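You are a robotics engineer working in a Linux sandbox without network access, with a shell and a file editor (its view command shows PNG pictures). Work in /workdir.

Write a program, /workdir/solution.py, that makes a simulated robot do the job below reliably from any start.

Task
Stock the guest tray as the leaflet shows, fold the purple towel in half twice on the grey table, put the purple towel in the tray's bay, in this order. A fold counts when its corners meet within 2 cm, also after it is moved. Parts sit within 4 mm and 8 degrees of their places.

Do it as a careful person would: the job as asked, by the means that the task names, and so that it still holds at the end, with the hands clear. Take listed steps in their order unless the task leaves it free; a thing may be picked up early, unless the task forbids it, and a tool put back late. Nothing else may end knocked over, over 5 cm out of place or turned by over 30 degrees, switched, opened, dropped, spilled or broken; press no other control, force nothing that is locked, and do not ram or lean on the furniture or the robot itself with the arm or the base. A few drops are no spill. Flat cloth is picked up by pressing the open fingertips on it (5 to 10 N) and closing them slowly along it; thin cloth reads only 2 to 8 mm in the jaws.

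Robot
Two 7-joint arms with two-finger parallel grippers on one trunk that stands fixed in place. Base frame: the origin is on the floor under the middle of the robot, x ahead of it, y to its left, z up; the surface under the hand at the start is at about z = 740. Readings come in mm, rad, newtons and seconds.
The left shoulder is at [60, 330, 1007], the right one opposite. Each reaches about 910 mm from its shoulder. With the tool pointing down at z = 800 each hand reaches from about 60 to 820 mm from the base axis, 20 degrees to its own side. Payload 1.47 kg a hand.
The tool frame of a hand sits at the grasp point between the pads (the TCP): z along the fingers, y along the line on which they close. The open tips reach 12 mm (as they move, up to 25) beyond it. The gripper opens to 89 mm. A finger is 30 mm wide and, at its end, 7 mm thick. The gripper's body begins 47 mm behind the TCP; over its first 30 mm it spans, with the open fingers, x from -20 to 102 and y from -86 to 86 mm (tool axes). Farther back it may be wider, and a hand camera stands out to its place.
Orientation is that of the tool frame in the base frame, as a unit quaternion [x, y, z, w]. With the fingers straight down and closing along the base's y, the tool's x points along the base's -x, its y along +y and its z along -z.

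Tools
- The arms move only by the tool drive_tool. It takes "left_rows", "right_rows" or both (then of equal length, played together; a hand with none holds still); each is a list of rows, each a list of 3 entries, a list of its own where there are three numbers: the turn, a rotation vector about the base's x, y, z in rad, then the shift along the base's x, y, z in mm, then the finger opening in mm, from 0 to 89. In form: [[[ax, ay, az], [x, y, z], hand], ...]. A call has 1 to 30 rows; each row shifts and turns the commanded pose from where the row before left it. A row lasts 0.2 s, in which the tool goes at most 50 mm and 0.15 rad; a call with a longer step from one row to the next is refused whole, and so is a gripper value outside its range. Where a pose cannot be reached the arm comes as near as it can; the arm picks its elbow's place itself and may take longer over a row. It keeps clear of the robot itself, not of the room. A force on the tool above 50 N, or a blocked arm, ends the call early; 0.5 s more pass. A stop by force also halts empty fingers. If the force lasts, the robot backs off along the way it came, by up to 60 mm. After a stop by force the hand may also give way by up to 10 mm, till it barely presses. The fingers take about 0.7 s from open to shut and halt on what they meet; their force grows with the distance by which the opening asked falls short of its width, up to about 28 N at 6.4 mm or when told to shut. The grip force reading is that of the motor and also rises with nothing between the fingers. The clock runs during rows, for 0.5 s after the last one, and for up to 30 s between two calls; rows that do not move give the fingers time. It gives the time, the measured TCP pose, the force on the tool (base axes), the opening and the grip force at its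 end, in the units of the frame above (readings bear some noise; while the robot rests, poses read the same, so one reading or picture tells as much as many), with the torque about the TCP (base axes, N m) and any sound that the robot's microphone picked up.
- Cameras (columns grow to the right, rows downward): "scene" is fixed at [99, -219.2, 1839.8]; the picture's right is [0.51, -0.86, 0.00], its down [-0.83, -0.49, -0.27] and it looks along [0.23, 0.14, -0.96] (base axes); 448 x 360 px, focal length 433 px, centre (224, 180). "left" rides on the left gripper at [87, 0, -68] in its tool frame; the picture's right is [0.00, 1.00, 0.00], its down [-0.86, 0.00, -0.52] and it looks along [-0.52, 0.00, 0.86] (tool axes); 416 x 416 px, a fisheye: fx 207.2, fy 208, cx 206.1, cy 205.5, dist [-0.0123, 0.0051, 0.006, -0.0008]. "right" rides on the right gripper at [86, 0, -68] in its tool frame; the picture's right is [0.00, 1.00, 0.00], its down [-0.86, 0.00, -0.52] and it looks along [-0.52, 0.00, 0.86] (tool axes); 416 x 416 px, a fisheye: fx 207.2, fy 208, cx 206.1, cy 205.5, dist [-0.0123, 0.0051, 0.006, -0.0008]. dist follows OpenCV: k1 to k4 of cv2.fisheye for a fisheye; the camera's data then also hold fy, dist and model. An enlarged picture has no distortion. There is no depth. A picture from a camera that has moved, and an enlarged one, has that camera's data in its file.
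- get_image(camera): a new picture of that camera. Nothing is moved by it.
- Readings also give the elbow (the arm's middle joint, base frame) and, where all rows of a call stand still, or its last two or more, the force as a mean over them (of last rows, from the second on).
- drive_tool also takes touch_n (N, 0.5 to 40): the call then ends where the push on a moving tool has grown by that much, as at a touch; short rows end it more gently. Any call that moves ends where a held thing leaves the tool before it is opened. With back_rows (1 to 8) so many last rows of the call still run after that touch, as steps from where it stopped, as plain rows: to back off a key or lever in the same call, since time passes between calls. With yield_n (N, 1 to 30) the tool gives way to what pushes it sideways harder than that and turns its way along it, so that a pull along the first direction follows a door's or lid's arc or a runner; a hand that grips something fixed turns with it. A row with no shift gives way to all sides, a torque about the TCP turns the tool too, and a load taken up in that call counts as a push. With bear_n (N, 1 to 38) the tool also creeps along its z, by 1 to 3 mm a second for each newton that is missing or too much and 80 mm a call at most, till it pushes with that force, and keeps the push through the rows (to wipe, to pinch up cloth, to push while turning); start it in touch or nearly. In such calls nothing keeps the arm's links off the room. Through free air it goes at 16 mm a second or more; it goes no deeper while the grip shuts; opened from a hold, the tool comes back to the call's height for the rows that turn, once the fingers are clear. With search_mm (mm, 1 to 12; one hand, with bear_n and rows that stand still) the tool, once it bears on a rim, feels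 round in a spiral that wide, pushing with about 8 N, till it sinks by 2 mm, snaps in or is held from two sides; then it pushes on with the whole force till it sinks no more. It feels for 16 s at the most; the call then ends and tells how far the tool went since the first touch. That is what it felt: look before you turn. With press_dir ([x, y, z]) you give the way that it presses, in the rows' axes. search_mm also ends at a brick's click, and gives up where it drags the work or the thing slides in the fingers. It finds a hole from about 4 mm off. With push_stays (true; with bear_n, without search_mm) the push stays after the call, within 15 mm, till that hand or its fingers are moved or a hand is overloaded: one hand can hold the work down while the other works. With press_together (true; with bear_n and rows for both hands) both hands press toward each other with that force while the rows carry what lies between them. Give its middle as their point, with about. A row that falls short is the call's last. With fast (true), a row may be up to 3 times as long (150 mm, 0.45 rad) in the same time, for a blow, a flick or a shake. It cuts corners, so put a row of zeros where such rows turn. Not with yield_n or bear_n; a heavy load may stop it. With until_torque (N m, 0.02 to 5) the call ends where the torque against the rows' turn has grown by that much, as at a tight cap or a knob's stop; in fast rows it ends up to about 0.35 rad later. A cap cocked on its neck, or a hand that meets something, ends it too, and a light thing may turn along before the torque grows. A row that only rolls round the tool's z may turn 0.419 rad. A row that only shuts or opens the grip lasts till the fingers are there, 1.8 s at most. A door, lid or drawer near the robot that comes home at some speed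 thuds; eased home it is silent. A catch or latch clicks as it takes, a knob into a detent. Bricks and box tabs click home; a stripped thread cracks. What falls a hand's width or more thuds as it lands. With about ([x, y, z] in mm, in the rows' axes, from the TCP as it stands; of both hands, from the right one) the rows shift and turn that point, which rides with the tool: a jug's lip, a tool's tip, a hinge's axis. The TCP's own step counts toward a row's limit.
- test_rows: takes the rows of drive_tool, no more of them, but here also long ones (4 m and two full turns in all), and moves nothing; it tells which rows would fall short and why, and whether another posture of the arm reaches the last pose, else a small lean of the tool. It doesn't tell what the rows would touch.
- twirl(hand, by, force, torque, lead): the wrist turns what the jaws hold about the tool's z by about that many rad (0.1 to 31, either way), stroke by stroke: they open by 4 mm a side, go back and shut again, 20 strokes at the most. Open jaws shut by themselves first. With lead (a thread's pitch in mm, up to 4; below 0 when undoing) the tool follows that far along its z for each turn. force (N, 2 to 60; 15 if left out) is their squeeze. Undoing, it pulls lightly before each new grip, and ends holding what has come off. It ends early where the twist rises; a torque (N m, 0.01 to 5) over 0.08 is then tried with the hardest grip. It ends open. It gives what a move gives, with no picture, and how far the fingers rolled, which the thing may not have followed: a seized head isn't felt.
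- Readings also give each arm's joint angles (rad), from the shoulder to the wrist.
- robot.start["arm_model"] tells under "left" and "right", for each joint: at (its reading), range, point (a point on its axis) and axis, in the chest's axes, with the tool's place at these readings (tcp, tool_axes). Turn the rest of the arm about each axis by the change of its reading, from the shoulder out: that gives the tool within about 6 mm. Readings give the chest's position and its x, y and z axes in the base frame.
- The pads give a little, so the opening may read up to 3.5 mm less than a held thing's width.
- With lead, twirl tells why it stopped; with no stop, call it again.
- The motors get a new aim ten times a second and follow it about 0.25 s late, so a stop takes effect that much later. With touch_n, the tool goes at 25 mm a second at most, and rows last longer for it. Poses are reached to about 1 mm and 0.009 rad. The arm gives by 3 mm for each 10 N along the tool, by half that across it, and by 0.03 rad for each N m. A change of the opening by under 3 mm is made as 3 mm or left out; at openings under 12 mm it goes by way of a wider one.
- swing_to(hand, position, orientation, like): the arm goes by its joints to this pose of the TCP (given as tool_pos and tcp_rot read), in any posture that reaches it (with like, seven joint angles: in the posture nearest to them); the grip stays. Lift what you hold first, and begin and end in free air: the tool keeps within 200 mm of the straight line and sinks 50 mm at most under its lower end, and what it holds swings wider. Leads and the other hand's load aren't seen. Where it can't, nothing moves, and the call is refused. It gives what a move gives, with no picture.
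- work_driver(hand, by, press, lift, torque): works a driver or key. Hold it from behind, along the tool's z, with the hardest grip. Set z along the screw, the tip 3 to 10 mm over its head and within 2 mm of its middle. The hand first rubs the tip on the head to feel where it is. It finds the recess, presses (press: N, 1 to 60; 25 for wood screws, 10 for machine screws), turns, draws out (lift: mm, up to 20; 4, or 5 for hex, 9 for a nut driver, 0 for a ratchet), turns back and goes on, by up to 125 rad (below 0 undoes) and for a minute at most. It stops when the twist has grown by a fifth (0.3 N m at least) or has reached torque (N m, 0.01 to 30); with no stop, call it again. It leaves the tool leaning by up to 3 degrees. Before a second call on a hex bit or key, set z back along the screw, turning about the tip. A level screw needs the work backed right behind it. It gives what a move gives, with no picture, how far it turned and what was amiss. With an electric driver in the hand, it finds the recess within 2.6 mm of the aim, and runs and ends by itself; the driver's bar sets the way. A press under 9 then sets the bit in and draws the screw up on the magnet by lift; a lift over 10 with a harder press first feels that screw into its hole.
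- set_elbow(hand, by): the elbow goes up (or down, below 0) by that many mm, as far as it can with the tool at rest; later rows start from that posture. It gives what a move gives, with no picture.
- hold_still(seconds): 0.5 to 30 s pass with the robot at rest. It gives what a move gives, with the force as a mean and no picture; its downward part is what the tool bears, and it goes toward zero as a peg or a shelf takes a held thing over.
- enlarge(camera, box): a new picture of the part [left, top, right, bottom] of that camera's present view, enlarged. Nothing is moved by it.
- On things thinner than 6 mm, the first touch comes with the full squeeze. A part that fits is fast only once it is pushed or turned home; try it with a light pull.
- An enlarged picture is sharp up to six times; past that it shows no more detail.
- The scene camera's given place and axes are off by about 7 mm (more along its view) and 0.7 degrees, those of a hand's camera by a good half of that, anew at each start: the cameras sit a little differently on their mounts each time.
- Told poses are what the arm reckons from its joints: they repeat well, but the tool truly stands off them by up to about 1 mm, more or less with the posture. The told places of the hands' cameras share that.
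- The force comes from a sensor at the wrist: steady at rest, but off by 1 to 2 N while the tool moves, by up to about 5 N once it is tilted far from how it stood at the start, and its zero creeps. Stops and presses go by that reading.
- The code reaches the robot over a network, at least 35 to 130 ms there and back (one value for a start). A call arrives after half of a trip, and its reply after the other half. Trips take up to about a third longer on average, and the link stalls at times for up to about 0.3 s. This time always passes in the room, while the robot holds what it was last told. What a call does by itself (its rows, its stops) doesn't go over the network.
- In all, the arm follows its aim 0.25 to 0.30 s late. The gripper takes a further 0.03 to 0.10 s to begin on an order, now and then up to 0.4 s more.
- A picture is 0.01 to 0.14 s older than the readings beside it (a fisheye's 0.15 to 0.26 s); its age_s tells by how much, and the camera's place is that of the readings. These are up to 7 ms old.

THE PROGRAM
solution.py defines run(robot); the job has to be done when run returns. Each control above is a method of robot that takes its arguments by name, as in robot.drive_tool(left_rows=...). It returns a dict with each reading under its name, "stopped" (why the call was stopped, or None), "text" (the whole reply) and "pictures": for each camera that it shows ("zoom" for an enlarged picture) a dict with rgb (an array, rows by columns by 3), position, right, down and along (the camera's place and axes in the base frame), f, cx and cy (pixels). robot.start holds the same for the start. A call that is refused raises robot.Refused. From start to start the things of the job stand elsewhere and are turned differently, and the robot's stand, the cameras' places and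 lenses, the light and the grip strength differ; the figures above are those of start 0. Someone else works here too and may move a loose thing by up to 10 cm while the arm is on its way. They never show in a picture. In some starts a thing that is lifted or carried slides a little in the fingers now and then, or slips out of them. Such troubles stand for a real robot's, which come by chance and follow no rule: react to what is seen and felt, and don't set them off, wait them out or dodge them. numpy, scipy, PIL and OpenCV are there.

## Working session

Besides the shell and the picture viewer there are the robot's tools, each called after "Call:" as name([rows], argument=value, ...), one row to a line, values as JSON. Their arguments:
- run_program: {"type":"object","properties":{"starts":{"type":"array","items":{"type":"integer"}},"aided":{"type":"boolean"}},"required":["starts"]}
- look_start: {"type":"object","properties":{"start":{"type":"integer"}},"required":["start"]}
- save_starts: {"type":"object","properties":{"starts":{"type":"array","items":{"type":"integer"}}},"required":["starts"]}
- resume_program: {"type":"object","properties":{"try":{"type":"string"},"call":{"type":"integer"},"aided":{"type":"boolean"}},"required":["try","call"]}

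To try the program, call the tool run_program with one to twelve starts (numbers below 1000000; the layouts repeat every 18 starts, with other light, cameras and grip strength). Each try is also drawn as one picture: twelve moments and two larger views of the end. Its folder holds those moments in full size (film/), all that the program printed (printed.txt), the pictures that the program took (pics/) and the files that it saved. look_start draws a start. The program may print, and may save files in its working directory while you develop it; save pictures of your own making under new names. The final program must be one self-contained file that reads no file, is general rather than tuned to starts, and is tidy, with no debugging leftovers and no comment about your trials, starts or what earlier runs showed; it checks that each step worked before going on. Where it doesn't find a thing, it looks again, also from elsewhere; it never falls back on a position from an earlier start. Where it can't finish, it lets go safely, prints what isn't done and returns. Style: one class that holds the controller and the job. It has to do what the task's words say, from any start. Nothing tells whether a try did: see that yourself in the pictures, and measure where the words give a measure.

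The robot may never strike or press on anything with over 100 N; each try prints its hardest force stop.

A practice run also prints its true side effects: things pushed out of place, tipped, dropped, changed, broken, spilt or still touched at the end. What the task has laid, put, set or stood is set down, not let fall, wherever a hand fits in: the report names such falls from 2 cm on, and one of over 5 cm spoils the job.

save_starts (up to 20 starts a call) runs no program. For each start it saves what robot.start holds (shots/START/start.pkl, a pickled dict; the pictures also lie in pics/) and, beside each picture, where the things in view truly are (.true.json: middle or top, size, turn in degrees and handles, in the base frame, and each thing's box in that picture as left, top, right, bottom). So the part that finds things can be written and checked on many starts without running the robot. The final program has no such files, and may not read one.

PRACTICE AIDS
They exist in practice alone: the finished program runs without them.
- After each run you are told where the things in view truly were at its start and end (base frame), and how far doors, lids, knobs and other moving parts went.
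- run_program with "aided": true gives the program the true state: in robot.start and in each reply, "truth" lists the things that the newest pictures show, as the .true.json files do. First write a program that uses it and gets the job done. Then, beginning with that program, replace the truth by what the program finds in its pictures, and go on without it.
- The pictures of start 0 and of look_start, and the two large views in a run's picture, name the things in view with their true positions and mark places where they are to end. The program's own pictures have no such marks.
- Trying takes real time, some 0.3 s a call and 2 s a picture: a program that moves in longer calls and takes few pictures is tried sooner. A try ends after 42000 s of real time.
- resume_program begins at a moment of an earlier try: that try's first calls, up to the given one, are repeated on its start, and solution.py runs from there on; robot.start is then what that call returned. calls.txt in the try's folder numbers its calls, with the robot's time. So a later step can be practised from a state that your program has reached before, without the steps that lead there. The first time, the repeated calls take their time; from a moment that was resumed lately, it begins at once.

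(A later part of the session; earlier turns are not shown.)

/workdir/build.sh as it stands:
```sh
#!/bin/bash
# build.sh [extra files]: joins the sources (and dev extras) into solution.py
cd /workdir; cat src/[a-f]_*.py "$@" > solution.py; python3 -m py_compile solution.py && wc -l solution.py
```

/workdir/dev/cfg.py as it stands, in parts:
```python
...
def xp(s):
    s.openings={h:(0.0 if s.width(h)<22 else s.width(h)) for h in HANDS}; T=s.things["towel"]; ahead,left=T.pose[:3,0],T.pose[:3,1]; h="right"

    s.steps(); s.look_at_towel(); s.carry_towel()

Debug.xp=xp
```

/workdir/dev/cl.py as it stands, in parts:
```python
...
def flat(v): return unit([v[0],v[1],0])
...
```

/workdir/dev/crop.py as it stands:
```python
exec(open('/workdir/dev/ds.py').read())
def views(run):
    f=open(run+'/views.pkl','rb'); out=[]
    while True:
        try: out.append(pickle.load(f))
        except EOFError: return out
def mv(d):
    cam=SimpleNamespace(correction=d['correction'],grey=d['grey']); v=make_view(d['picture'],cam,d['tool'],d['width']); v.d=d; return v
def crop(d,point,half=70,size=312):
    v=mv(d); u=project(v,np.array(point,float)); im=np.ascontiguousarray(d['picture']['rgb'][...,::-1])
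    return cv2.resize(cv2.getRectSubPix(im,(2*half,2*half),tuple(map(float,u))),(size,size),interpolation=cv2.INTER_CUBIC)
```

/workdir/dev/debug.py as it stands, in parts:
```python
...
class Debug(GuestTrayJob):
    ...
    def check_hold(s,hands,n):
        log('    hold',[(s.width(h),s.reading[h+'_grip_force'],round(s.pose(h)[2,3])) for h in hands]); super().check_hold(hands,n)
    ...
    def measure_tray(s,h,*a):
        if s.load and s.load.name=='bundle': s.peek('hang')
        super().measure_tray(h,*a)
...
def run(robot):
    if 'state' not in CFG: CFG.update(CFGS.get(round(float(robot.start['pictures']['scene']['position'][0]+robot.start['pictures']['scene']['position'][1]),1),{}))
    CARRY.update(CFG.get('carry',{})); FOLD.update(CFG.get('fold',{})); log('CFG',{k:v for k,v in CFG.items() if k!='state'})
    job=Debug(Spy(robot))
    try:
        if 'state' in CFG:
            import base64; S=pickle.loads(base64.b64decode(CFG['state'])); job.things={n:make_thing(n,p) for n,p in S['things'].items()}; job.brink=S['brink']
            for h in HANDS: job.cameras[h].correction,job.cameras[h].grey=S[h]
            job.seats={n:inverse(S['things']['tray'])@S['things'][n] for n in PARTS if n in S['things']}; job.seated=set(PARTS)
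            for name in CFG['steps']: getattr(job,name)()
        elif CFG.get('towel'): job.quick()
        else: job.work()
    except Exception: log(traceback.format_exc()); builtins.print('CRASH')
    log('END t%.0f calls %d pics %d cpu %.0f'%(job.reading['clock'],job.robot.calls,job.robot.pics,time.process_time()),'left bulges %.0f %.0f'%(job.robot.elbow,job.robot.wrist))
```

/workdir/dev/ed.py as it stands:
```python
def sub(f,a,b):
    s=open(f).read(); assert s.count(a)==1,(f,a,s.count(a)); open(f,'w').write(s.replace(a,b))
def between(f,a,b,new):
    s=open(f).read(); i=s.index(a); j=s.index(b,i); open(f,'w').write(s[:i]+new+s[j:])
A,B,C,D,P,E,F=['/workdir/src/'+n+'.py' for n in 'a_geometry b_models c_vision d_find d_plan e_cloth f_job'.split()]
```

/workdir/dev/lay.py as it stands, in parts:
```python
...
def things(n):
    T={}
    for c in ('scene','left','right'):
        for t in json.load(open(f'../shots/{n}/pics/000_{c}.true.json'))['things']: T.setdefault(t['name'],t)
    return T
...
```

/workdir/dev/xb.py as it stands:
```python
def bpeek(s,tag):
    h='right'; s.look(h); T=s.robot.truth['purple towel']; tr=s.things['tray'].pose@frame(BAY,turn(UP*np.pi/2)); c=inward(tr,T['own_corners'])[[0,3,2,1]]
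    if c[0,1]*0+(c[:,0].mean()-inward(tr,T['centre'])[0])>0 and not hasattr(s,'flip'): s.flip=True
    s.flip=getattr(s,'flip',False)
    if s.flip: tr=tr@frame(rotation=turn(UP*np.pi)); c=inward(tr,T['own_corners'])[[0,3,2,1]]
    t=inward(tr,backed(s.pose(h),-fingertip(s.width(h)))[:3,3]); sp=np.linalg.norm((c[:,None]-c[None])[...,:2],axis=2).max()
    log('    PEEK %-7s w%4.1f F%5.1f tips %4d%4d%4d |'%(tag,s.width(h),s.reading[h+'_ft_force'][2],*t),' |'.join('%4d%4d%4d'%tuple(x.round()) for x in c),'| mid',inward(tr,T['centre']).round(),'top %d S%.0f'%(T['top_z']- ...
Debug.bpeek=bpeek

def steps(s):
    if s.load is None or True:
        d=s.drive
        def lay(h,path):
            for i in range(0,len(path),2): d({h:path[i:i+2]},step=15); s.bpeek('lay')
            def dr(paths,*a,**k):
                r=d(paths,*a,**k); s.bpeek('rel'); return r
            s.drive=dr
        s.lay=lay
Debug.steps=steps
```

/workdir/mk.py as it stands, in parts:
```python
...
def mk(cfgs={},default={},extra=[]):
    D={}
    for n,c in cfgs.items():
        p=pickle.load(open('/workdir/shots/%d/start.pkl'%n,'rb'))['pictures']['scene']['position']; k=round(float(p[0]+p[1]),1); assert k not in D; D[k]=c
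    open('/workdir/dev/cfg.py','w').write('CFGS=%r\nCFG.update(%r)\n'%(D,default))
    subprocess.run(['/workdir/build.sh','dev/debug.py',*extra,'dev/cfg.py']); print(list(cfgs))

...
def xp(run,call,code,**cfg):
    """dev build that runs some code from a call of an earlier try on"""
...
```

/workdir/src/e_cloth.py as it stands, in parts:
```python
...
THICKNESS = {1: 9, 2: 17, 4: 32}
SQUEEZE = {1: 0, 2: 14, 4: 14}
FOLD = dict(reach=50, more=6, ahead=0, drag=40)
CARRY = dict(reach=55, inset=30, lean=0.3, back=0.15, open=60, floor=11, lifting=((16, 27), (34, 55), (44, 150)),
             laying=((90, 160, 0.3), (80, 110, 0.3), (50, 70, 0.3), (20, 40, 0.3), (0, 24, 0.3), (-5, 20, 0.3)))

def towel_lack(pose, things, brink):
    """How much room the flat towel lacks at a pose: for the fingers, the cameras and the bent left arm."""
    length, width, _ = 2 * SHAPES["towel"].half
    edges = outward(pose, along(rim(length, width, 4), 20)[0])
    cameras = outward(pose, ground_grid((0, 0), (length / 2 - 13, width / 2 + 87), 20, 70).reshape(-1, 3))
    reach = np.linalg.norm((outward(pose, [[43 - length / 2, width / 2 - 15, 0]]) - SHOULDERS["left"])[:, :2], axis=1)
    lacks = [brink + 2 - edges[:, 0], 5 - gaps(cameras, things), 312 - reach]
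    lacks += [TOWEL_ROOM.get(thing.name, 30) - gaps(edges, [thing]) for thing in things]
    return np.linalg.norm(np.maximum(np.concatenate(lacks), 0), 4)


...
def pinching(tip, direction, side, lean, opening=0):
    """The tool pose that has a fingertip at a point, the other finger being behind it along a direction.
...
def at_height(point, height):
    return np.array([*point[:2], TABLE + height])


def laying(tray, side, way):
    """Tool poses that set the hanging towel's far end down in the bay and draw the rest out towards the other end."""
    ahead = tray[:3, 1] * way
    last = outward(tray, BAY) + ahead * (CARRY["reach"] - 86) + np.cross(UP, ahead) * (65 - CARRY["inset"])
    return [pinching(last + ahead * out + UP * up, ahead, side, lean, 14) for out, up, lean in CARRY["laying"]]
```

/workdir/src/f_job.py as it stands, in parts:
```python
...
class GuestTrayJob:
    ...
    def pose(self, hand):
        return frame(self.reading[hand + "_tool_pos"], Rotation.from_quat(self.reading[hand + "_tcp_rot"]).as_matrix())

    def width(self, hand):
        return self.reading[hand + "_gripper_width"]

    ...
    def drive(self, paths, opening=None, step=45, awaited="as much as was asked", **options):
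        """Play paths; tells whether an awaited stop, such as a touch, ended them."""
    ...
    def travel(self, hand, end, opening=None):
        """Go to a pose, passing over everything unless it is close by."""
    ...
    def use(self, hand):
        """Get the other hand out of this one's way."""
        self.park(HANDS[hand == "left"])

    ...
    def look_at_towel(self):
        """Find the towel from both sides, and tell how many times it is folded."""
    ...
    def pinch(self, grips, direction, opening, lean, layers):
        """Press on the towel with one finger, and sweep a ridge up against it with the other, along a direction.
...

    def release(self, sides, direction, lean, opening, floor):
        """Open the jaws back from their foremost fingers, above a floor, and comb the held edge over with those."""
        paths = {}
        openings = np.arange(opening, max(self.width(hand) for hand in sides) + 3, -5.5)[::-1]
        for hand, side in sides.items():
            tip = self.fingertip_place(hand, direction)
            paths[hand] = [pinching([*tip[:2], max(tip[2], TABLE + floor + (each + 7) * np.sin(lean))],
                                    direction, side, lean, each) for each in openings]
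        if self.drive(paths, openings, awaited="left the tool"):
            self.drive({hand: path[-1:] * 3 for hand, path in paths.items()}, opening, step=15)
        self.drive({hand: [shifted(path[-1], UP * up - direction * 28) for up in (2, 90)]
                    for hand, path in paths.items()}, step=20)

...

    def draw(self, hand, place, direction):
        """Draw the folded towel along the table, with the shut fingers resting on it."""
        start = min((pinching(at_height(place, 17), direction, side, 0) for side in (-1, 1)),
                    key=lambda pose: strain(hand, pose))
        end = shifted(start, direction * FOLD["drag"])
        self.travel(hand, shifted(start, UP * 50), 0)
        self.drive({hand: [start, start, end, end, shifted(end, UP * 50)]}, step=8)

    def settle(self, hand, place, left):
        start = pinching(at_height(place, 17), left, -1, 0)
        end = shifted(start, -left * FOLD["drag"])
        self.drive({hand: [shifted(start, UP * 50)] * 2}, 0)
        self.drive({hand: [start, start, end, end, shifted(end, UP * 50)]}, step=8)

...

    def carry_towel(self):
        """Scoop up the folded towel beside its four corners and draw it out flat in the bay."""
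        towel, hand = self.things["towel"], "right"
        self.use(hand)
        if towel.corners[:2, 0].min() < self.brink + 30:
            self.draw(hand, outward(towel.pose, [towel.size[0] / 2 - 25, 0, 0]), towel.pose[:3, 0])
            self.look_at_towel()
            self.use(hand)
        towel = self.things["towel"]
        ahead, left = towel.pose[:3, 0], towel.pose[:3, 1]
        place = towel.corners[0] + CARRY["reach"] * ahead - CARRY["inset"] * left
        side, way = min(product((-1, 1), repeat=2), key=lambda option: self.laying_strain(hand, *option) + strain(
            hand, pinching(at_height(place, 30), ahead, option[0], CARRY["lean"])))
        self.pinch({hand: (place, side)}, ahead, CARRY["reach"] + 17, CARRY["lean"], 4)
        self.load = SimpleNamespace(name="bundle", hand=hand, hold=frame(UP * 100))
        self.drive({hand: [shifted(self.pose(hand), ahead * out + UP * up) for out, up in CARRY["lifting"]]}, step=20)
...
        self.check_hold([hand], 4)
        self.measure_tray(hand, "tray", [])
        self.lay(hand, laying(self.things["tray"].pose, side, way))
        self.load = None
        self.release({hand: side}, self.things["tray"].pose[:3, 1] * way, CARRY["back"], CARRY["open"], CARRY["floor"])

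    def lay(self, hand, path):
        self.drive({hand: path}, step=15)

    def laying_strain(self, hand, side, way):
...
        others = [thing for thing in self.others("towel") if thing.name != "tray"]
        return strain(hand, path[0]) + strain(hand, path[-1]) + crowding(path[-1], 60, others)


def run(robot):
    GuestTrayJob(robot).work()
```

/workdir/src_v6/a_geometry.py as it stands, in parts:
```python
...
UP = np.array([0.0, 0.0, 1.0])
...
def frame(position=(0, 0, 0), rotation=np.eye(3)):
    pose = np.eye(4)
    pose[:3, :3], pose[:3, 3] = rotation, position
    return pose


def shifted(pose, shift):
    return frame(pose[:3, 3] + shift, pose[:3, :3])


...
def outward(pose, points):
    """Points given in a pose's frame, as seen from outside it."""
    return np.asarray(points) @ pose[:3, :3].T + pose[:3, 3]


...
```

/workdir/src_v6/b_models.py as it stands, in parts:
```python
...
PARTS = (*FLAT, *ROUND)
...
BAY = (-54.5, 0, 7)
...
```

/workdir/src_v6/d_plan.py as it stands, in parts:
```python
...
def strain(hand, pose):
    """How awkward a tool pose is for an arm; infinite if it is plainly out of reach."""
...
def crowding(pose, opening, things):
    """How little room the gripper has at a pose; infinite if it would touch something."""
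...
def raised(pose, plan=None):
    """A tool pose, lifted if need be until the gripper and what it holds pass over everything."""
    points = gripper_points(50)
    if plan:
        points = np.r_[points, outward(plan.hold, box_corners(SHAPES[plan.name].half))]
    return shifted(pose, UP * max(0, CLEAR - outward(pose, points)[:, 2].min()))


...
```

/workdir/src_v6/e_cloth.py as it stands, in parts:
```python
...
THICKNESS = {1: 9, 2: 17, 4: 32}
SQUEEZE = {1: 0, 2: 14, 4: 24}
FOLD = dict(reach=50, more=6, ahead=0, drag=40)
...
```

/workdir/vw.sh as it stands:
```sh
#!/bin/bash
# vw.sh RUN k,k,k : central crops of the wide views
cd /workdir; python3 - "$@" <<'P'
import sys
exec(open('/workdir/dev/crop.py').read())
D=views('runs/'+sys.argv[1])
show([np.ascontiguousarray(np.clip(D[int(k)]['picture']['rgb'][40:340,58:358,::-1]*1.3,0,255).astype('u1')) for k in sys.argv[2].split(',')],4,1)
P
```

View /workdir/v/a.png

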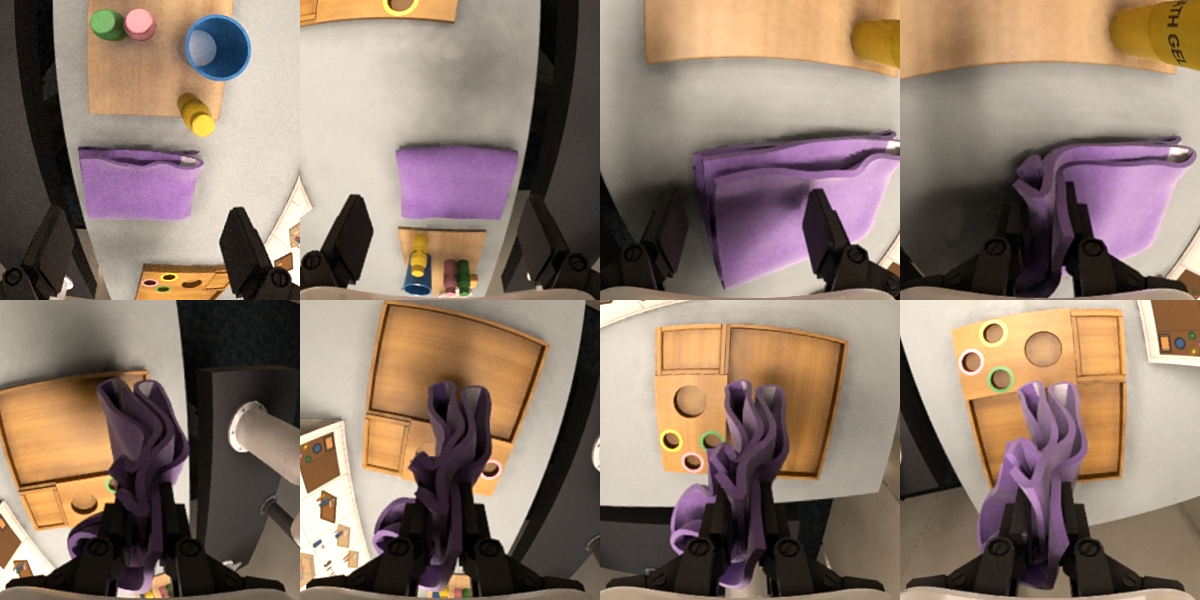

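```bash
cd /workdir; python3 - <<'E'
exec(open('/workdir/dev/ed.py').read())
sub(F,'''        self.travel(hand, raised(laying(self.things["tray"].pose, side, way)[0], self.load))
        self.check_hold([hand], 4)
        self.measure_tray(hand, "tray", [])
''','''        self.travel(hand, raised(laying(self.things["tray"].pose, side, way)[3], self.load))
        self.check_hold([hand], 4)
        self.measure_tray(hand, "tray", [])
        self.travel(hand, raised(laying(self.things["tray"].pose, side, way)[0], self.load))
''')
sub('/workdir/dev/debug.py',"job.seated=set(PARTS)\n","job.seated=set(job.seats)\n")
import mk
mk.xp('046_start0',67,'''
s.steps(); s.look_at_towel(); s.carry_towel()
''')
E
```

```text
(no output)
```

Call:
resume_program(try="046_start0", call=67, aided=true)

```text
start 0: the program ran to its end; ended at 206 s after 32 calls; force stops 0; side effects: none; picture: runs/050_start0/film.png
truly, at the start (base frame, mm): bamboo guest tray middle [435.0, -358.0, 752.0], turned 82.0 degrees; white soap dish middle [317.0, 407.0, 758.0], turned -135.0 degrees; bamboo soap rack middle [438.0, 376.0, 753.0], turned -111.0 degrees; orange guest soap middle [297.0, 317.0, 762.0], turned -6.0 degrees; blue tooth mug middle [398.0, 227.0, 790.0], turned -92.0 degrees; green guest bottle middle [308.0, 241.0, 790.0], turned -2.0 degrees; pink guest bottle middle [328.0, 195.0, 790.0], turned 175.0 degrees; yellow guest bottle middle [390.0, 157.0, 790.0], turned -2.0 degrees; purple towel middle [426.0, 20.0, 743.0], its own corners [[256.0, 148.0, 754.0], [248.0, -98.0, 743.0], [592.0, -106.0, 743.0], [603.0, 136.0, 744.0]], 100% lying open; grey table top [645.0, -20.0, 740.0], turned -90.0 degrees; tray's bay top [428.0, -412.0, 747.0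], turned 82.0 degrees; guest tray leaflet middle [712.0, -111.0, 873.0], turned -90.0 degrees; toiletries board middle [355.0, 289.0, 744.0], turned -92.0 degrees
truly, at the end (base frame, mm): bamboo guest tray middle [438.0, -358.0, 752.0], turned 83.0 degrees; white soap dish middle [317.0, 407.0, 758.0], turned -135.0 degrees; bamboo soap rack middle [438.0, 376.0, 753.0], turned -111.0 degrees; orange guest soap middle [297.0, 317.0, 762.0], turned -6.0 degrees; blue tooth mug middle [398.0, 227.0, 790.0], turned -92.0 degrees; green guest bottle middle [305.0, 247.0, 790.0], turned 7.0 degrees; pink guest bottle middle [333.0, 245.0, 790.0], turned 171.0 degrees; yellow guest bottle middle [390.0, 157.0, 790.0], turned -2.0 degrees; purple towel middle [454.0, -427.0, 763.0], its own corners [[500.0, -482.0, 750.0], [534.0, -472.0, 773.0], [527.0, -490.0, 757.0], [521.0, -491.0, 750.0]], 26% lying open; grey table top [645.0, -20.0, 740.0], turned -90.0 degrees; tray's bay top [431.0, -413.0, 747.0], turned 83.0 degrees; toiletries board middle [355.0, 289.0, 744.0], turned -92.0 degrees; guest tray leaflet middle [712.0, -111.0, 873.0], turned -90.0 degrees
```

```bash
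cd /workdir; tail -n +12 runs/050_start0/out.txt | cut -c1-200; ./vw.sh 050_start0 -6,-4,-2,-1
```

```text
    hold [(14.8, 4.0, 1006)]
    PEEK hang    w14.8 tips   90-473 242 |  105-494 236 | 108-505 248 | 107-504 265 |  99-487 292 | mid [  86. -457.  197.] top 292
    pic7 tray [ 436.  -356.1  740. ] yaw 82 r0.52 err [1.  1.9] tilt 0/0 yaw 0.2
    PEEK lay     w14.8 F  0.5 tips   42  34 107 |   27  54 101 |  23  65 114 |  24  64 130 |  33  48 157 | mid [49. 17. 66.] top 157 S20
    PEEK lay     w14.8 F  0.2 tips  -18  34  38 |  -32  60  12 | -39  64  44 | -37  63  60 | -29  48  87 | mid [13. 14. 23.] top 87 S18
    PEEK lay     w15.2 F  3.2 tips  -42  36  19 |  -53  62   4 | -63  66  25 | -63  65  42 | -54  49  68 | mid [-3. 15. 18.] top 68 S19
 release 60 11 [t200 c28 cpu2]
    PEEK rel     w60.4 F  1.9 tips  -64  35  16 |  -53  62   3 | -79  67   3 | -84  64  12 | -84  50  32 | mid [-5. 13. 16.] top 35 S33
    PEEK rel     w60.0 F  0.6 tips  -93  36 106 |  -81  62   3 |-103  68   3 |-108  66  10 |-113  47  26 | mid [-27.  13.  16.] top 35 S35
END t205 calls 32 pics 13 cpu 2 left bulges 335 524
```

View /workdir/v/a.png

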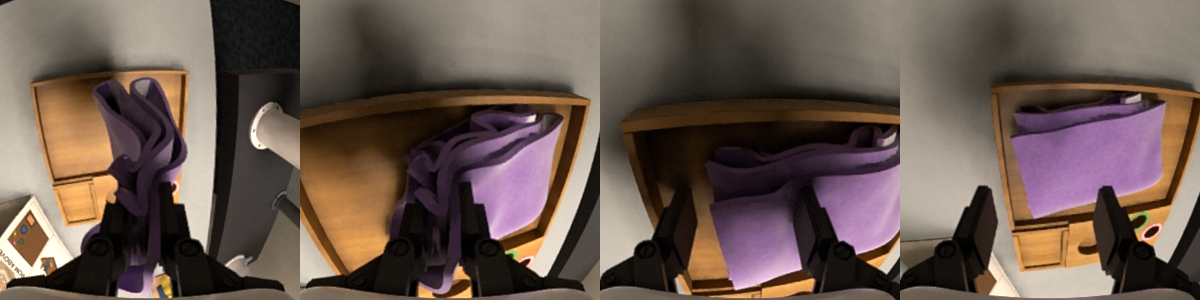

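```bash
cd /workdir; for r in 028 029 030 031 032 033; do for d in runs/${r}_*; do if grep -q FINAL $d/out.txt; then echo -n "${d#runs/} $(head -1 $d/out.txt | sed "s/.*'carry': //; s/, 'fold.*//" | tr -d "' " | cut -c1-90) | "; grep SPREAD $d/out.txt | grep -v FINAL | tail -1 | sed 's/.*  0,  0,//; s/ at .*//; s/ \+/ /g' | tr '\n' '>'; grep FINAL $d/out.txt | sed 's/.*  0,  0,//; s/ at .*BAY//; s/c0 .*turn//; s/ \+/ /g'; fi; done; done | cut -c1-230; grep -n "CARRY =\|LIFTING =" -A1 src_v4/e_cloth.py; sed -n '/^def laying/,$p' src_v4/e_cloth.py
```

```text
029_start10 {lean:0.25},steps:[look_at_towel,carry_towel,final],towel:1} |  3 1, 6, 8 0, 3,15 2, -3,27 top 34 SPREAD 10>10 -1, 1,16 -4, -2,22 1,-16,31 top 61 SPREAD 18 mid [-64. -9. 27.] -5
030_start10 {lean:0.17},steps:[look_at_towel,carry_towel,final],towel:1} |  3 1, 6, 8 0, 3,15 2, -3,27 top 34 SPREAD 10>23 15, -9,16 4,-10,22 7,-24,32 top 62 SPREAD 25 mid [-66. -14. 26.] -9
031_start10 {lean:0.1},steps:[look_at_towel,carry_towel,final],towel:1} |  3 1, 6, 8 0, 3,15 2, -3,27 top 34 SPREAD 10>10 0, -7,16 -1,-13,22 4,-24,33 top 63 SPREAD 25 mid [-64. -14. 26.] -9
032_start0 {reach:64,lean:0.25}} | 10 -6, -3,15 -9, -6,21 -9,-22,32 top 52 SPREAD 24>10 -6, -3,15 -9, -6,21 -9,-22,32 top 52 SPREAD 24 mid [-70. -15. 24.] -4
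032_start1 {reach:64,lean:0.25}} | 10 0, -2,16 -8, -7,20 -6,-18,32 top 51 SPREAD 19>10 0, -2,16 -8, -7,20 -6,-18,32 top 51 SPREAD 19 mid [-67. -21. 25.] -6
032_start10 {reach:70,lean:0.33,way:((-152,-10,135,0.55),(-152,-10,77,0.55),(-118,-20,68,0.45),(-88,-3 | 10 3, 7,14 -4, 9,22 0, -8,31 top 48 SPREAD 17>10 3, 7,14 -4, 9,22 0, -8,31 top 48 SPREAD 17 mid [-64. -8. 24.] -11
032_start11 {reach:70,lean:0.33,way:((-152,-10,135,0.55),(-152,-10,77,0.55),(-118,-20,68,0.45),(-88,-3 | 10 1, 9,14 0, 24,17 6, 13,30 top 52 SPREAD 24>10 1, 9,14 0, 24,17 6, 13,30 top 52 SPREAD 24 mid [-66. -10. 23.] -2
032_start12 {reach:70,lean:0.25,way:((-152,-10,135,0.55),(-152,-10,77,0.55),(-118,-20,68,0.45),(-88,-3 | 10 11, 18,14 18, 26,10 20, 21,33 top 57 SPREAD 32>10 11, 18,14 18, 26,10 20, 21,33 top 57 SPREAD 32 mid [-71. -12. 23.] -4
032_start13 {reach:64,lean:0.25}} | 10 1, 3,15 -6, 2,21 -6,-13,32 top 51 SPREAD 18>10 1, 3,15 -6, 2,21 -6,-13,32 top 51 SPREAD 18 mid [-54. -9. 24.] -10
032_start14 {reach:64,lean:0.33}} | 10 8, 18,11 3, 17,17 11, 12,30 top 48 SPREAD 21>10 8, 18,11 3, 17,17 11, 12,30 top 48 SPREAD 21 mid [-65. -8. 23.] 0
032_start17 {reach:70,lean:0.25,way:((-152,-10,135,0.55),(-152,-10,77,0.55),(-118,-20,68,0.45),(-88,-3 | 10 4, 6,15 0, 7,20 14, -9,32 top 50 SPREAD 23>10 4, 6,15 0, 7,20 14, -9,32 top 50 SPREAD 23 mid [-67. -20. 23.] -5
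032_start2 {reach:64,lean:0.33}} | 10 14,-12,15 -19, 5,10 -6, -7,23 top 50 SPREAD 38>10 14,-12,15 -19, 5,10 -6, -7,23 top 50 SPREAD 38 mid [-66. -15. 24.] -5
032_start3 {reach:64,lean:0.33}} | 10 12,-29,15 -25,-25,14 -24,-31,33 top 46 SPREAD 40>10 12,-29,15 -25,-25,14 -24,-31,33 top 46 SPREAD 40 mid [-68. -5. 24.] 6
032_start35 {reach:70,lean:0.33,way:((-152,-10,135,0.55),(-152,-10,77,0.55),(-118,-20,68,0.45),(-88,-3 | 10 2, 5,15 -1, 5,20 15, -5,31 top 47 SPREAD 21>10 2, 5,15 -1, 5,20 15, -5,31 top 47 SPREAD 21 mid [-73. -22. 24.] -4
032_start8 {reach:70,lean:0.25,way:((-152,-10,135,0.55),(-152,-10,77,0.55),(-118,-20,68,0.45),(-88,-3 | 10 0, 2,15 -1, 2,21 11,-11,32 top 47 SPREAD 19>10 0, 2,15 -1, 2,21 11,-11,32 top 47 SPREAD 19 mid [-66. -15. 23.] -10
8:LIFTING = ((16, 27), (34, 55), (44, 120))
9:CARRY = dict(s=31, reach=64, lean=0.25, last=0.15, open=60,
10-             way=((-152, -10, 140, 0.55), (-152, -10, 82, 0.55), (-118, -20, 72, 0.45), (-88, -32, 55, 0.3), (-63, -45, 35, 0.2), (-47, -54, 23, 0.15)))
def laying(tray, side):
    """Tool poses that draw the hanging towel over the tray's outer wall, which combs its layers out straight."""
    return [pinching(outward(tray.pose, tip), tray.pose[:3, :3] @ turn(UP * -yaw) @ [-1, 0, 0], side, CARRY["last"])
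            for *tip, yaw in CARRY["way"]]


def at_height(point, height):
    return np.array([*point[:2], TABLE + height])
```

```bash
cd /workdir; cp -r src src_v7; python3 - <<'E'
exec(open('/workdir/dev/ed.py').read())
between(F,'    def carry_towel(self):','def run(robot)','''    def carry_towel(self):
        """Gather a ridge across the folded towel, trail its loose end into the bay and spread the ridge out again."""
        towel, tray, hand = self.things["towel"], self.things["tray"].pose, "right"
        ahead, place = towel.pose[:3, 0], outward(towel.pose, [towel.size[0] / 2 - CARRY["reach"], CARRY["aside"], 0])
        side, way = min(product((-1, 1), repeat=2), key=lambda option: self.laying_strain(hand, *option) + strain(
            hand, pinching(at_height(place, 30), -ahead, option[0], 0)))
        self.use(hand)
        self.pinch({hand: (place, side)}, -ahead, CARRY["open"], CARRY["lean"], 4)
        self.load = SimpleNamespace(name="bundle", hand=hand, hold=frame(UP * 65))
        self.drive({hand: [raised(self.pose(hand), self.load)]}, step=20)
        self.travel(hand, raised(laying(tray, side, way, [24])[-1], self.load))
        self.check_hold([hand], 4)
        self.measure_tray(hand, "tray", [])
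        openings = [self.openings[hand]] * 3 + [*np.arange(88, self.width(hand) + 3, -3.4)[::-1]]
        path = laying(self.things["tray"].pose, side, way, np.maximum(openings, self.width(hand)))
        self.travel(hand, raised(path[0], self.load))
        self.lay(hand, path[:-len(openings)])
        self.load = None
        if self.drive({hand: path[-len(openings):]}, openings, bear_n=CARRY["bear"], awaited="left the tool"):
            self.drive({hand: path[-1:] * 4}, 88)
        self.drive({hand: [shifted(self.pose(hand), UP * 90)]}, step=25)

    def lay(self, hand, path):
        self.drive({hand: path}, step=15)

    def laying_strain(self, hand, side, way):
        path = laying(self.things["tray"].pose, side, way, [88])
        others = [thing for thing in self.others("towel") if thing.name != "tray"]
        return strain(hand, path[0]) + strain(hand, path[-1]) + crowding(path[-1], 88, others)


''')
between(F,'    def draw(self','    def settle(self','')
sub(E,'SQUEEZE = {1: 0, 2: 14, 4: 14}','SQUEEZE = {1: 0, 2: 14, 4: 24}')
between(E,'CARRY = dict','\n\ndef towel_lack','''CARRY = dict(reach=108, aside=10, open=88, lean=0, bear=5, last=12,
             laying=((-95, 95, 0), (-60, 72, 0), (-30, 44, 0), (-8, 24, 0), (0, 20, 0)))
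''')
s=open(E).read(); s=s[:s.index('def laying')]+'''def laying(tray, side, way, openings):
    """Tool poses that trail the hanging towel's loose end along the bay, and then open the jaws away from that end."""
    ahead = tray[:3, 1] * way
    last = outward(tray, BAY) + ahead * (86 - CARRY["reach"] + CARRY["last"]) + np.cross(UP, ahead) * CARRY["aside"]
    steps = [(*step, 24) for step in CARRY["laying"]] + [(*CARRY["laying"][-1], opening) for opening in openings]
    return [pinching(last + ahead * out + UP * up, -ahead, side, lean, opening) for out, up, lean, opening in steps]
'''
open(E,'w').write(s)
sub('/workdir/dev/xb.py',"for i in range(0,len(path),2): d({h:path[i:i+2]},step=15); s.bpeek('lay')","for i in range(0,len(path),s.every): d({h:path[i:i+s.every]},step=15); s.bpeek('lay')")
open('/workdir/dev/xb.py','a').write('Debug.every=1\n')
import mk
mk.xp('046_start0',67,'''
s.steps(); s.look_at_towel(); s.carry_towel()
''')
E
```

```text
(no output)
```

Call:
resume_program(try="046_start0", call=67, aided=true)

```text
start 0: the program ran to its end; ended at 182 s after 29 calls; force stops 0; side effects: none; picture: runs/051_start0/film.png
truly, at the start (base frame, mm): bamboo guest tray middle [435.0, -358.0, 752.0], turned 82.0 degrees; white soap dish middle [317.0, 407.0, 758.0], turned -135.0 degrees; bamboo soap rack middle [438.0, 376.0, 753.0], turned -111.0 degrees; orange guest soap middle [297.0, 317.0, 762.0], turned -6.0 degrees; blue tooth mug middle [398.0, 227.0, 790.0], turned -92.0 degrees; green guest bottle middle [308.0, 241.0, 790.0], turned -2.0 degrees; pink guest bottle middle [328.0, 195.0, 790.0], turned 175.0 degrees; yellow guest bottle middle [390.0, 157.0, 790.0], turned -2.0 degrees; purple towel middle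 [426.0, 20.0, 743.0], its own corners [[256.0, 148.0, 754.0], [248.0, -98.0, 743.0], [592.0, -106.0, 743.0], [603.0, 136.0, 744.0]], 100% lying open; grey table top [645.0, -20.0, 740.0], turned -90.0 degrees; tray's bay top [428.0, -412.0, 747.0], turned 82.0 degrees; guest tray leaflet middle [712.0, -111.0, 873.0], turned -90.0 degrees; toiletries board middle [355.0, 289.0, 744.0], turned -92.0 degrees
truly, at the end (base frame, mm): bamboo guest tray middle [435.0, -358.0, 752.0], turned 82.0 degrees; white soap dish middle [317.0, 407.0, 758.0], turned -135.0 degrees; bamboo soap rack middle [438.0, 376.0, 753.0], turned -111.0 degrees; orange guest soap middle [297.0, 317.0, 762.0], turned -6.0 degrees; blue tooth mug middle [398.0, 227.0, 790.0], turned -92.0 degrees; green guest bottle middle [305.0, 247.0, 790.0], turned 7.0 degrees; pink guest bottle middle [333.0, 245.0, 790.0], turned 171.0 degrees; yellow guest bottle middle [390.0, 157.0, 790.0], turned -2.0 degrees; purple towel middle [436.0, -419.0, 766.0], its own corners [[504.0, -478.0, 750.0], [483.0, -486.0, 773.0], [490.0, -498.0, 759.0], [493.0, -493.0, 752.0]], 23% lying open; grey table top [645.0, -20.0, 740.0], turned -90.0 degrees; tray's bay top [428.0, -412.0, 747.0], turned 82.0 degrees; toiletries board middle [355.0, 289.0, 744.0], turned -92.0 degrees; guest tray leaflet middle [712.0, -111.0, 873.0], turned -90.0 degrees
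```

```bash
cd /workdir; tail -n +6 runs/051_start0/out.txt | cut -c1-200; ./vw.sh 051_start0 3,-7,-6,-5,-4,-3,-2,-1
```

```text
    stretch 16
    hold [(26.0, 7.9, 781)]
    PEEK pinched w26.0 tips   -7  12  16 |  -85  54   3 | -84  66   8 | -80  66  15 | -78  55  27 | mid [-23.   4.  18.] top 56
    force 7.9
    hold [(24.8, 4.2, 963)]
    PEEK hang    w24.8 tips  113-447 198 |  123-488  97 | 126-508 117 | 133-514 127 | 149-501 144 | mid [ 120. -444.  178.] top 236
    pic5 tray [ 435.6 -357.7  740. ] yaw 82 r0.67 err [0.6 0.3] tilt 0/0 yaw 0.2
    PEEK lay     w24.8 F  0.2 tips  -92  10  94 | -105  48   3 |-106  68  12 |-111  75  22 |-132  62  40 | mid [-98.   6.  75.] top 132 S29
    PEEK lay     w24.8 F  0.1 tips  -57  10  72 | -109  51   3 |-103  70   5 |-104  76  12 |-104  65  24 | mid [-69.   6.  55.] top 109 S25
    PEEK lay     w24.8 F  0.2 tips  -28   9  43 | -102  51   3 | -95  69   4 | -94  75  11 | -88  65  23 | mid [-44.   5.  33.] top 82 S25
    PEEK lay     w24.8 F  0.8 tips   -6  11  24 |  -94  52   3 | -86  68   4 | -85  74  12 | -75  64  26 | mid [-26.   7.  21.] top 62 S23
    PEEK lay     w24.8 F  3.3 tips    1   9  21 |  -89  52   3 | -81  69   4 | -79  73  12 | -68  63  27 | mid [-20.   6.  20.] top 59 S24
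    PEEK rel     w88.4 F  2.8 tips   34  10  19 |  -87  54   3 | -78  70   5 | -76  76  12 | -67  64  27 | mid [-14.   7.  19.] top 53 S24
    PEEK rel     w87.6 F  0.1 tips   35   9 107 |  -84  55   3 | -75  72   5 | -73  77  12 | -64  66  26 | mid [-9.  6. 19.] top 52 S24
END t182 calls 29 pics 13 cpu 2 left bulges 337 525
```

View /workdir/v/a.png

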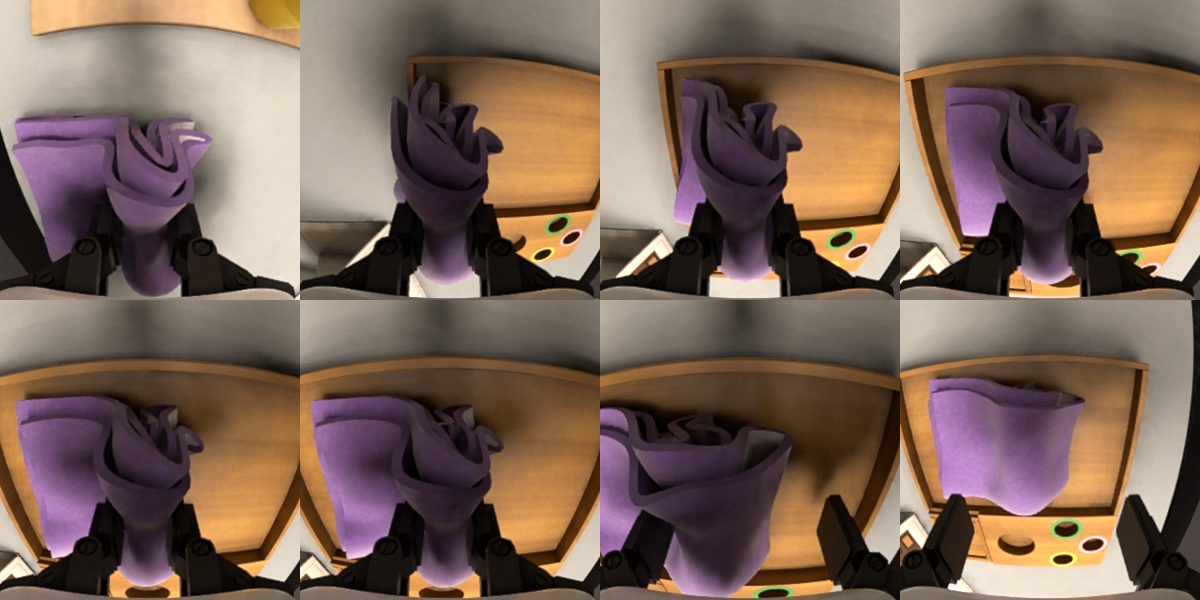

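```bash
cd /workdir; cp -r src src_v8; python3 - <<'E'
exec(open('/workdir/dev/ed.py').read())
between(F,'    def carry_towel(self):','def run(robot)','''    def carry_towel(self):
        """Scoop up the folded towel by its closed end, and trail it into the bay."""
        towel, tray, hand = self.things["towel"], self.things["tray"].pose, "right"
        ahead, place = towel.pose[:3, 0], outward(towel.pose, [towel.size[0] / 2 - CARRY["reach"], CARRY["aside"], 0])
        side, way = min(product((-1, 1), repeat=2), key=lambda option: self.laying_strain(hand, *option) + strain(
            hand, pinching(at_height(place, 30), -ahead, option[0], CARRY["lean"])))
        self.use(hand)
        SQUEEZE[4] = CARRY["squeeze"]
        self.pinch({hand: (place, side)}, -ahead, CARRY["reach"] + 17, CARRY["lean"], 4)
        self.load = SimpleNamespace(name="bundle", hand=hand, hold=frame(UP * 100))
        self.drive({hand: [shifted(self.pose(hand), UP * up - ahead * out) for out, up in LIFTING]}, step=20)
        self.travel(hand, raised(laying(tray, side, way)[3], self.load))
        self.check_hold([hand], 4)
        self.measure_tray(hand, "tray", [])
        tray = self.things["tray"].pose
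        self.travel(hand, raised(laying(tray, side, way)[0], self.load))
        self.lay(hand, laying(tray, side, way))
        self.load = None
        self.release({hand: side}, -way * tray[:3, 1], CARRY["back"], CARRY["open"], CARRY["floor"], CARRY["comb"])

    def lay(self, hand, path):
        self.drive({hand: path}, step=15)

    def laying_strain(self, hand, side, way):
        path = laying(self.things["tray"].pose, side, way)
        others = [thing for thing in self.others("towel") if thing.name != "tray"]
        return strain(hand, path[0]) + strain(hand, path[-1]) + crowding(path[-1], 60, others)


''')
sub(F,'def release(self, sides, direction, lean, opening, floor):','def release(self, sides, direction, lean, opening, floor, comb=28):')
sub(F,'direction * 28) for up','direction * comb) for up')
between(E,'CARRY = dict','\n\ndef towel_lack','''LIFTING = ((16, 27), (34, 55), (44, 150))
CARRY = dict(reach=55, aside=10, lean=0.25, last=10, squeeze=14, back=0.15, open=60, floor=11, comb=0,
             laying=((-145, 128, 0.25), (-105, 110, 0.25), (-66, 80, 0.25), (-33, 46, 0.25), (-10, 24, 0.2), (0, 18, 0.15)))
''')
s=open(E).read(); s=s[:s.index('def laying')]+'''def laying(tray, side, way):
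    """Tool poses that trail the hanging towel along the bay until it lies flat."""
    ahead = tray[:3, 1] * way
    last = outward(tray, BAY) + ahead * (86 - CARRY["reach"] + CARRY["last"]) + np.cross(UP, ahead) * CARRY["aside"]
    return [pinching(last + ahead * out + UP * up, -ahead, side, lean, 14) for out, up, lean in CARRY["laying"]]
'''
open(E,'w').write(s)
import mk
mk.xp('046_start0',67,'''
s.steps(); s.look_at_towel(); s.carry_towel()
''')
E
```

```text
(no output)
```

Call:
resume_program(try="046_start0", call=67, aided=true)

```text
start 0: the program ran to its end; ended at 181 s after 31 calls; force stops 0; side effects: none; picture: runs/052_start0/film.png
truly, at the start (base frame, mm): bamboo guest tray middle [435.0, -358.0, 752.0], turned 82.0 degrees; white soap dish middle [317.0, 407.0, 758.0], turned -135.0 degrees; bamboo soap rack middle [438.0, 376.0, 753.0], turned -111.0 degrees; orange guest soap middle [297.0, 317.0, 762.0], turned -6.0 degrees; blue tooth mug middle [398.0, 227.0, 790.0], turned -92.0 degrees; green guest bottle middle [308.0, 241.0, 790.0], turned -2.0 degrees; pink guest bottle middle [328.0, 195.0, 790.0], turned 175.0 degrees; yellow guest bottle middle [390.0, 157.0, 790.0], turned -2.0 degrees; purple towel middle [426.0, 20.0, 743.0], its own corners [[256.0, 148.0, 754.0], [248.0, -98.0, 743.0], [592.0, -106.0, 743.0], [603.0, 136.0, 744.0]], 100% lying open; grey table top [645.0, -20.0, 740.0], turned -90.0 degrees; tray's bay top [428.0, -412.0, 747.0], turned 82.0 degrees; guest tray leaflet middle [712.0, -111.0, 873.0], turned -90.0 degrees; toiletries board middle [355.0, 289.0, 744.0], turned -92.0 degrees
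truly, at the end (base frame, mm): bamboo guest tray middle [435.0, -358.0, 752.0], turned 82.0 degrees; white soap dish middle [317.0, 407.0, 758.0], turned -135.0 degrees; bamboo soap rack middle [438.0, 376.0, 753.0], turned -111.0 degrees; orange guest soap middle [297.0, 317.0, 762.0], turned -6.0 degrees; blue tooth mug middle [398.0, 227.0, 790.0], turned -92.0 degrees; green guest bottle middle [305.0, 247.0, 790.0], turned 7.0 degrees; pink guest bottle middle [333.0, 245.0, 790.0], turned 171.0 degrees; yellow guest bottle middle [390.0, 157.0, 790.0], turned -2.0 degrees; purple towel middle [426.0, -410.0, 760.0], its own corners [[348.0, -356.0, 750.0], [367.0, -344.0, 773.0], [361.0, -328.0, 755.0], [357.0, -336.0, 750.0]], 27% lying open; grey table top [645.0, -20.0, 740.0], turned -90.0 degrees; tray's bay top [428.0, -412.0, 747.0], turned 82.0 degrees; toiletries board middle [355.0, 289.0, 744.0], turned -92.0 degrees; guest tray leaflet middle [712.0, -111.0, 873.0], turned -90.0 degrees
```

```bash
cd /workdir; tail -n +6 runs/052_start0/out.txt | cut -c1-200; ./vw.sh 052_start0 3,-8,-7,-6,-5,-3,-2,-1
```

```text
    stretch 20
    hold [(17.2, 12.3, 776)]
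    PEEK pinched w17.2 tips   33  11  11 |  -89  63   3 | -87  74   8 | -83  74  16 | -78  66  27 | mid [-14.   8.  14.] top 45
    force 12.3
    hold [(15.6, 7.9, 1005)]
    PEEK hang    w15.6 tips  132-428 241 |  132-420  91 | 135-394 104 | 127-383 113 | 114-392 127 | mid [ 119. -439.  195.] top 275
    pic5 tray [ 435.2 -358.3  740. ] yaw 82 r0.78 err [ 0.2 -0.3] tilt 0/0 yaw 0.2
    PEEK lay     w15.6 F  0.2 tips  -96   9 126 | -103  19   3 | -94  41   3 |-108  51   7 |-133  46  15 | mid [-106.   -4.   83.] top 160 S40
    PEEK lay     w15.6 F  0.3 tips  -56   9 108 | -111  31   3 |-104  52   4 |-113  62   8 |-130  54  20 | mid [-79.  -2.  69.] top 143 S31
    PEEK lay     w15.6 F -0.1 tips  -18  10  77 | -112  35   3 |-106  56   3 |-114  65   8 |-119  54  24 | mid [-52.   0.  45.] top 112 S31
    PEEK lay     w15.6 F  0.4 tips   14  10  44 | -106  39   3 |-101  61   3 |-101  70   8 |-100  57  26 | mid [-30.   2.  27.] top 79 S31
    PEEK lay     w14.8 F  0.4 tips   37   9  22 |  -92  45   3 | -84  65   3 | -84  75   8 | -77  59  27 | mid [-11.   3.  17.] top 58 S30
    PEEK lay     w15.2 F  2.3 tips   47  10  17 |  -85  45   3 | -78  66   3 | -76  75   8 | -68  60  27 | mid [-3.  3. 16.] top 54 S31
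 release 60 11 0 [t176 c27 cpu2]
    PEEK rel     w60.0 F  1.0 tips   70   9  14 |  -87  45   3 | -80  66   3 | -78  74   8 | -70  59  26 | mid [-1.  2. 13.] top 35 S31
    PEEK rel     w60.0 F  0.3 tips   69  10 103 |  -87  45   3 | -81  66   3 | -78  74   8 | -70  59  26 | mid [-2.  2. 13.] top 35 S31
END t181 calls 31 pics 14 cpu 2 left bulges 337 525
```

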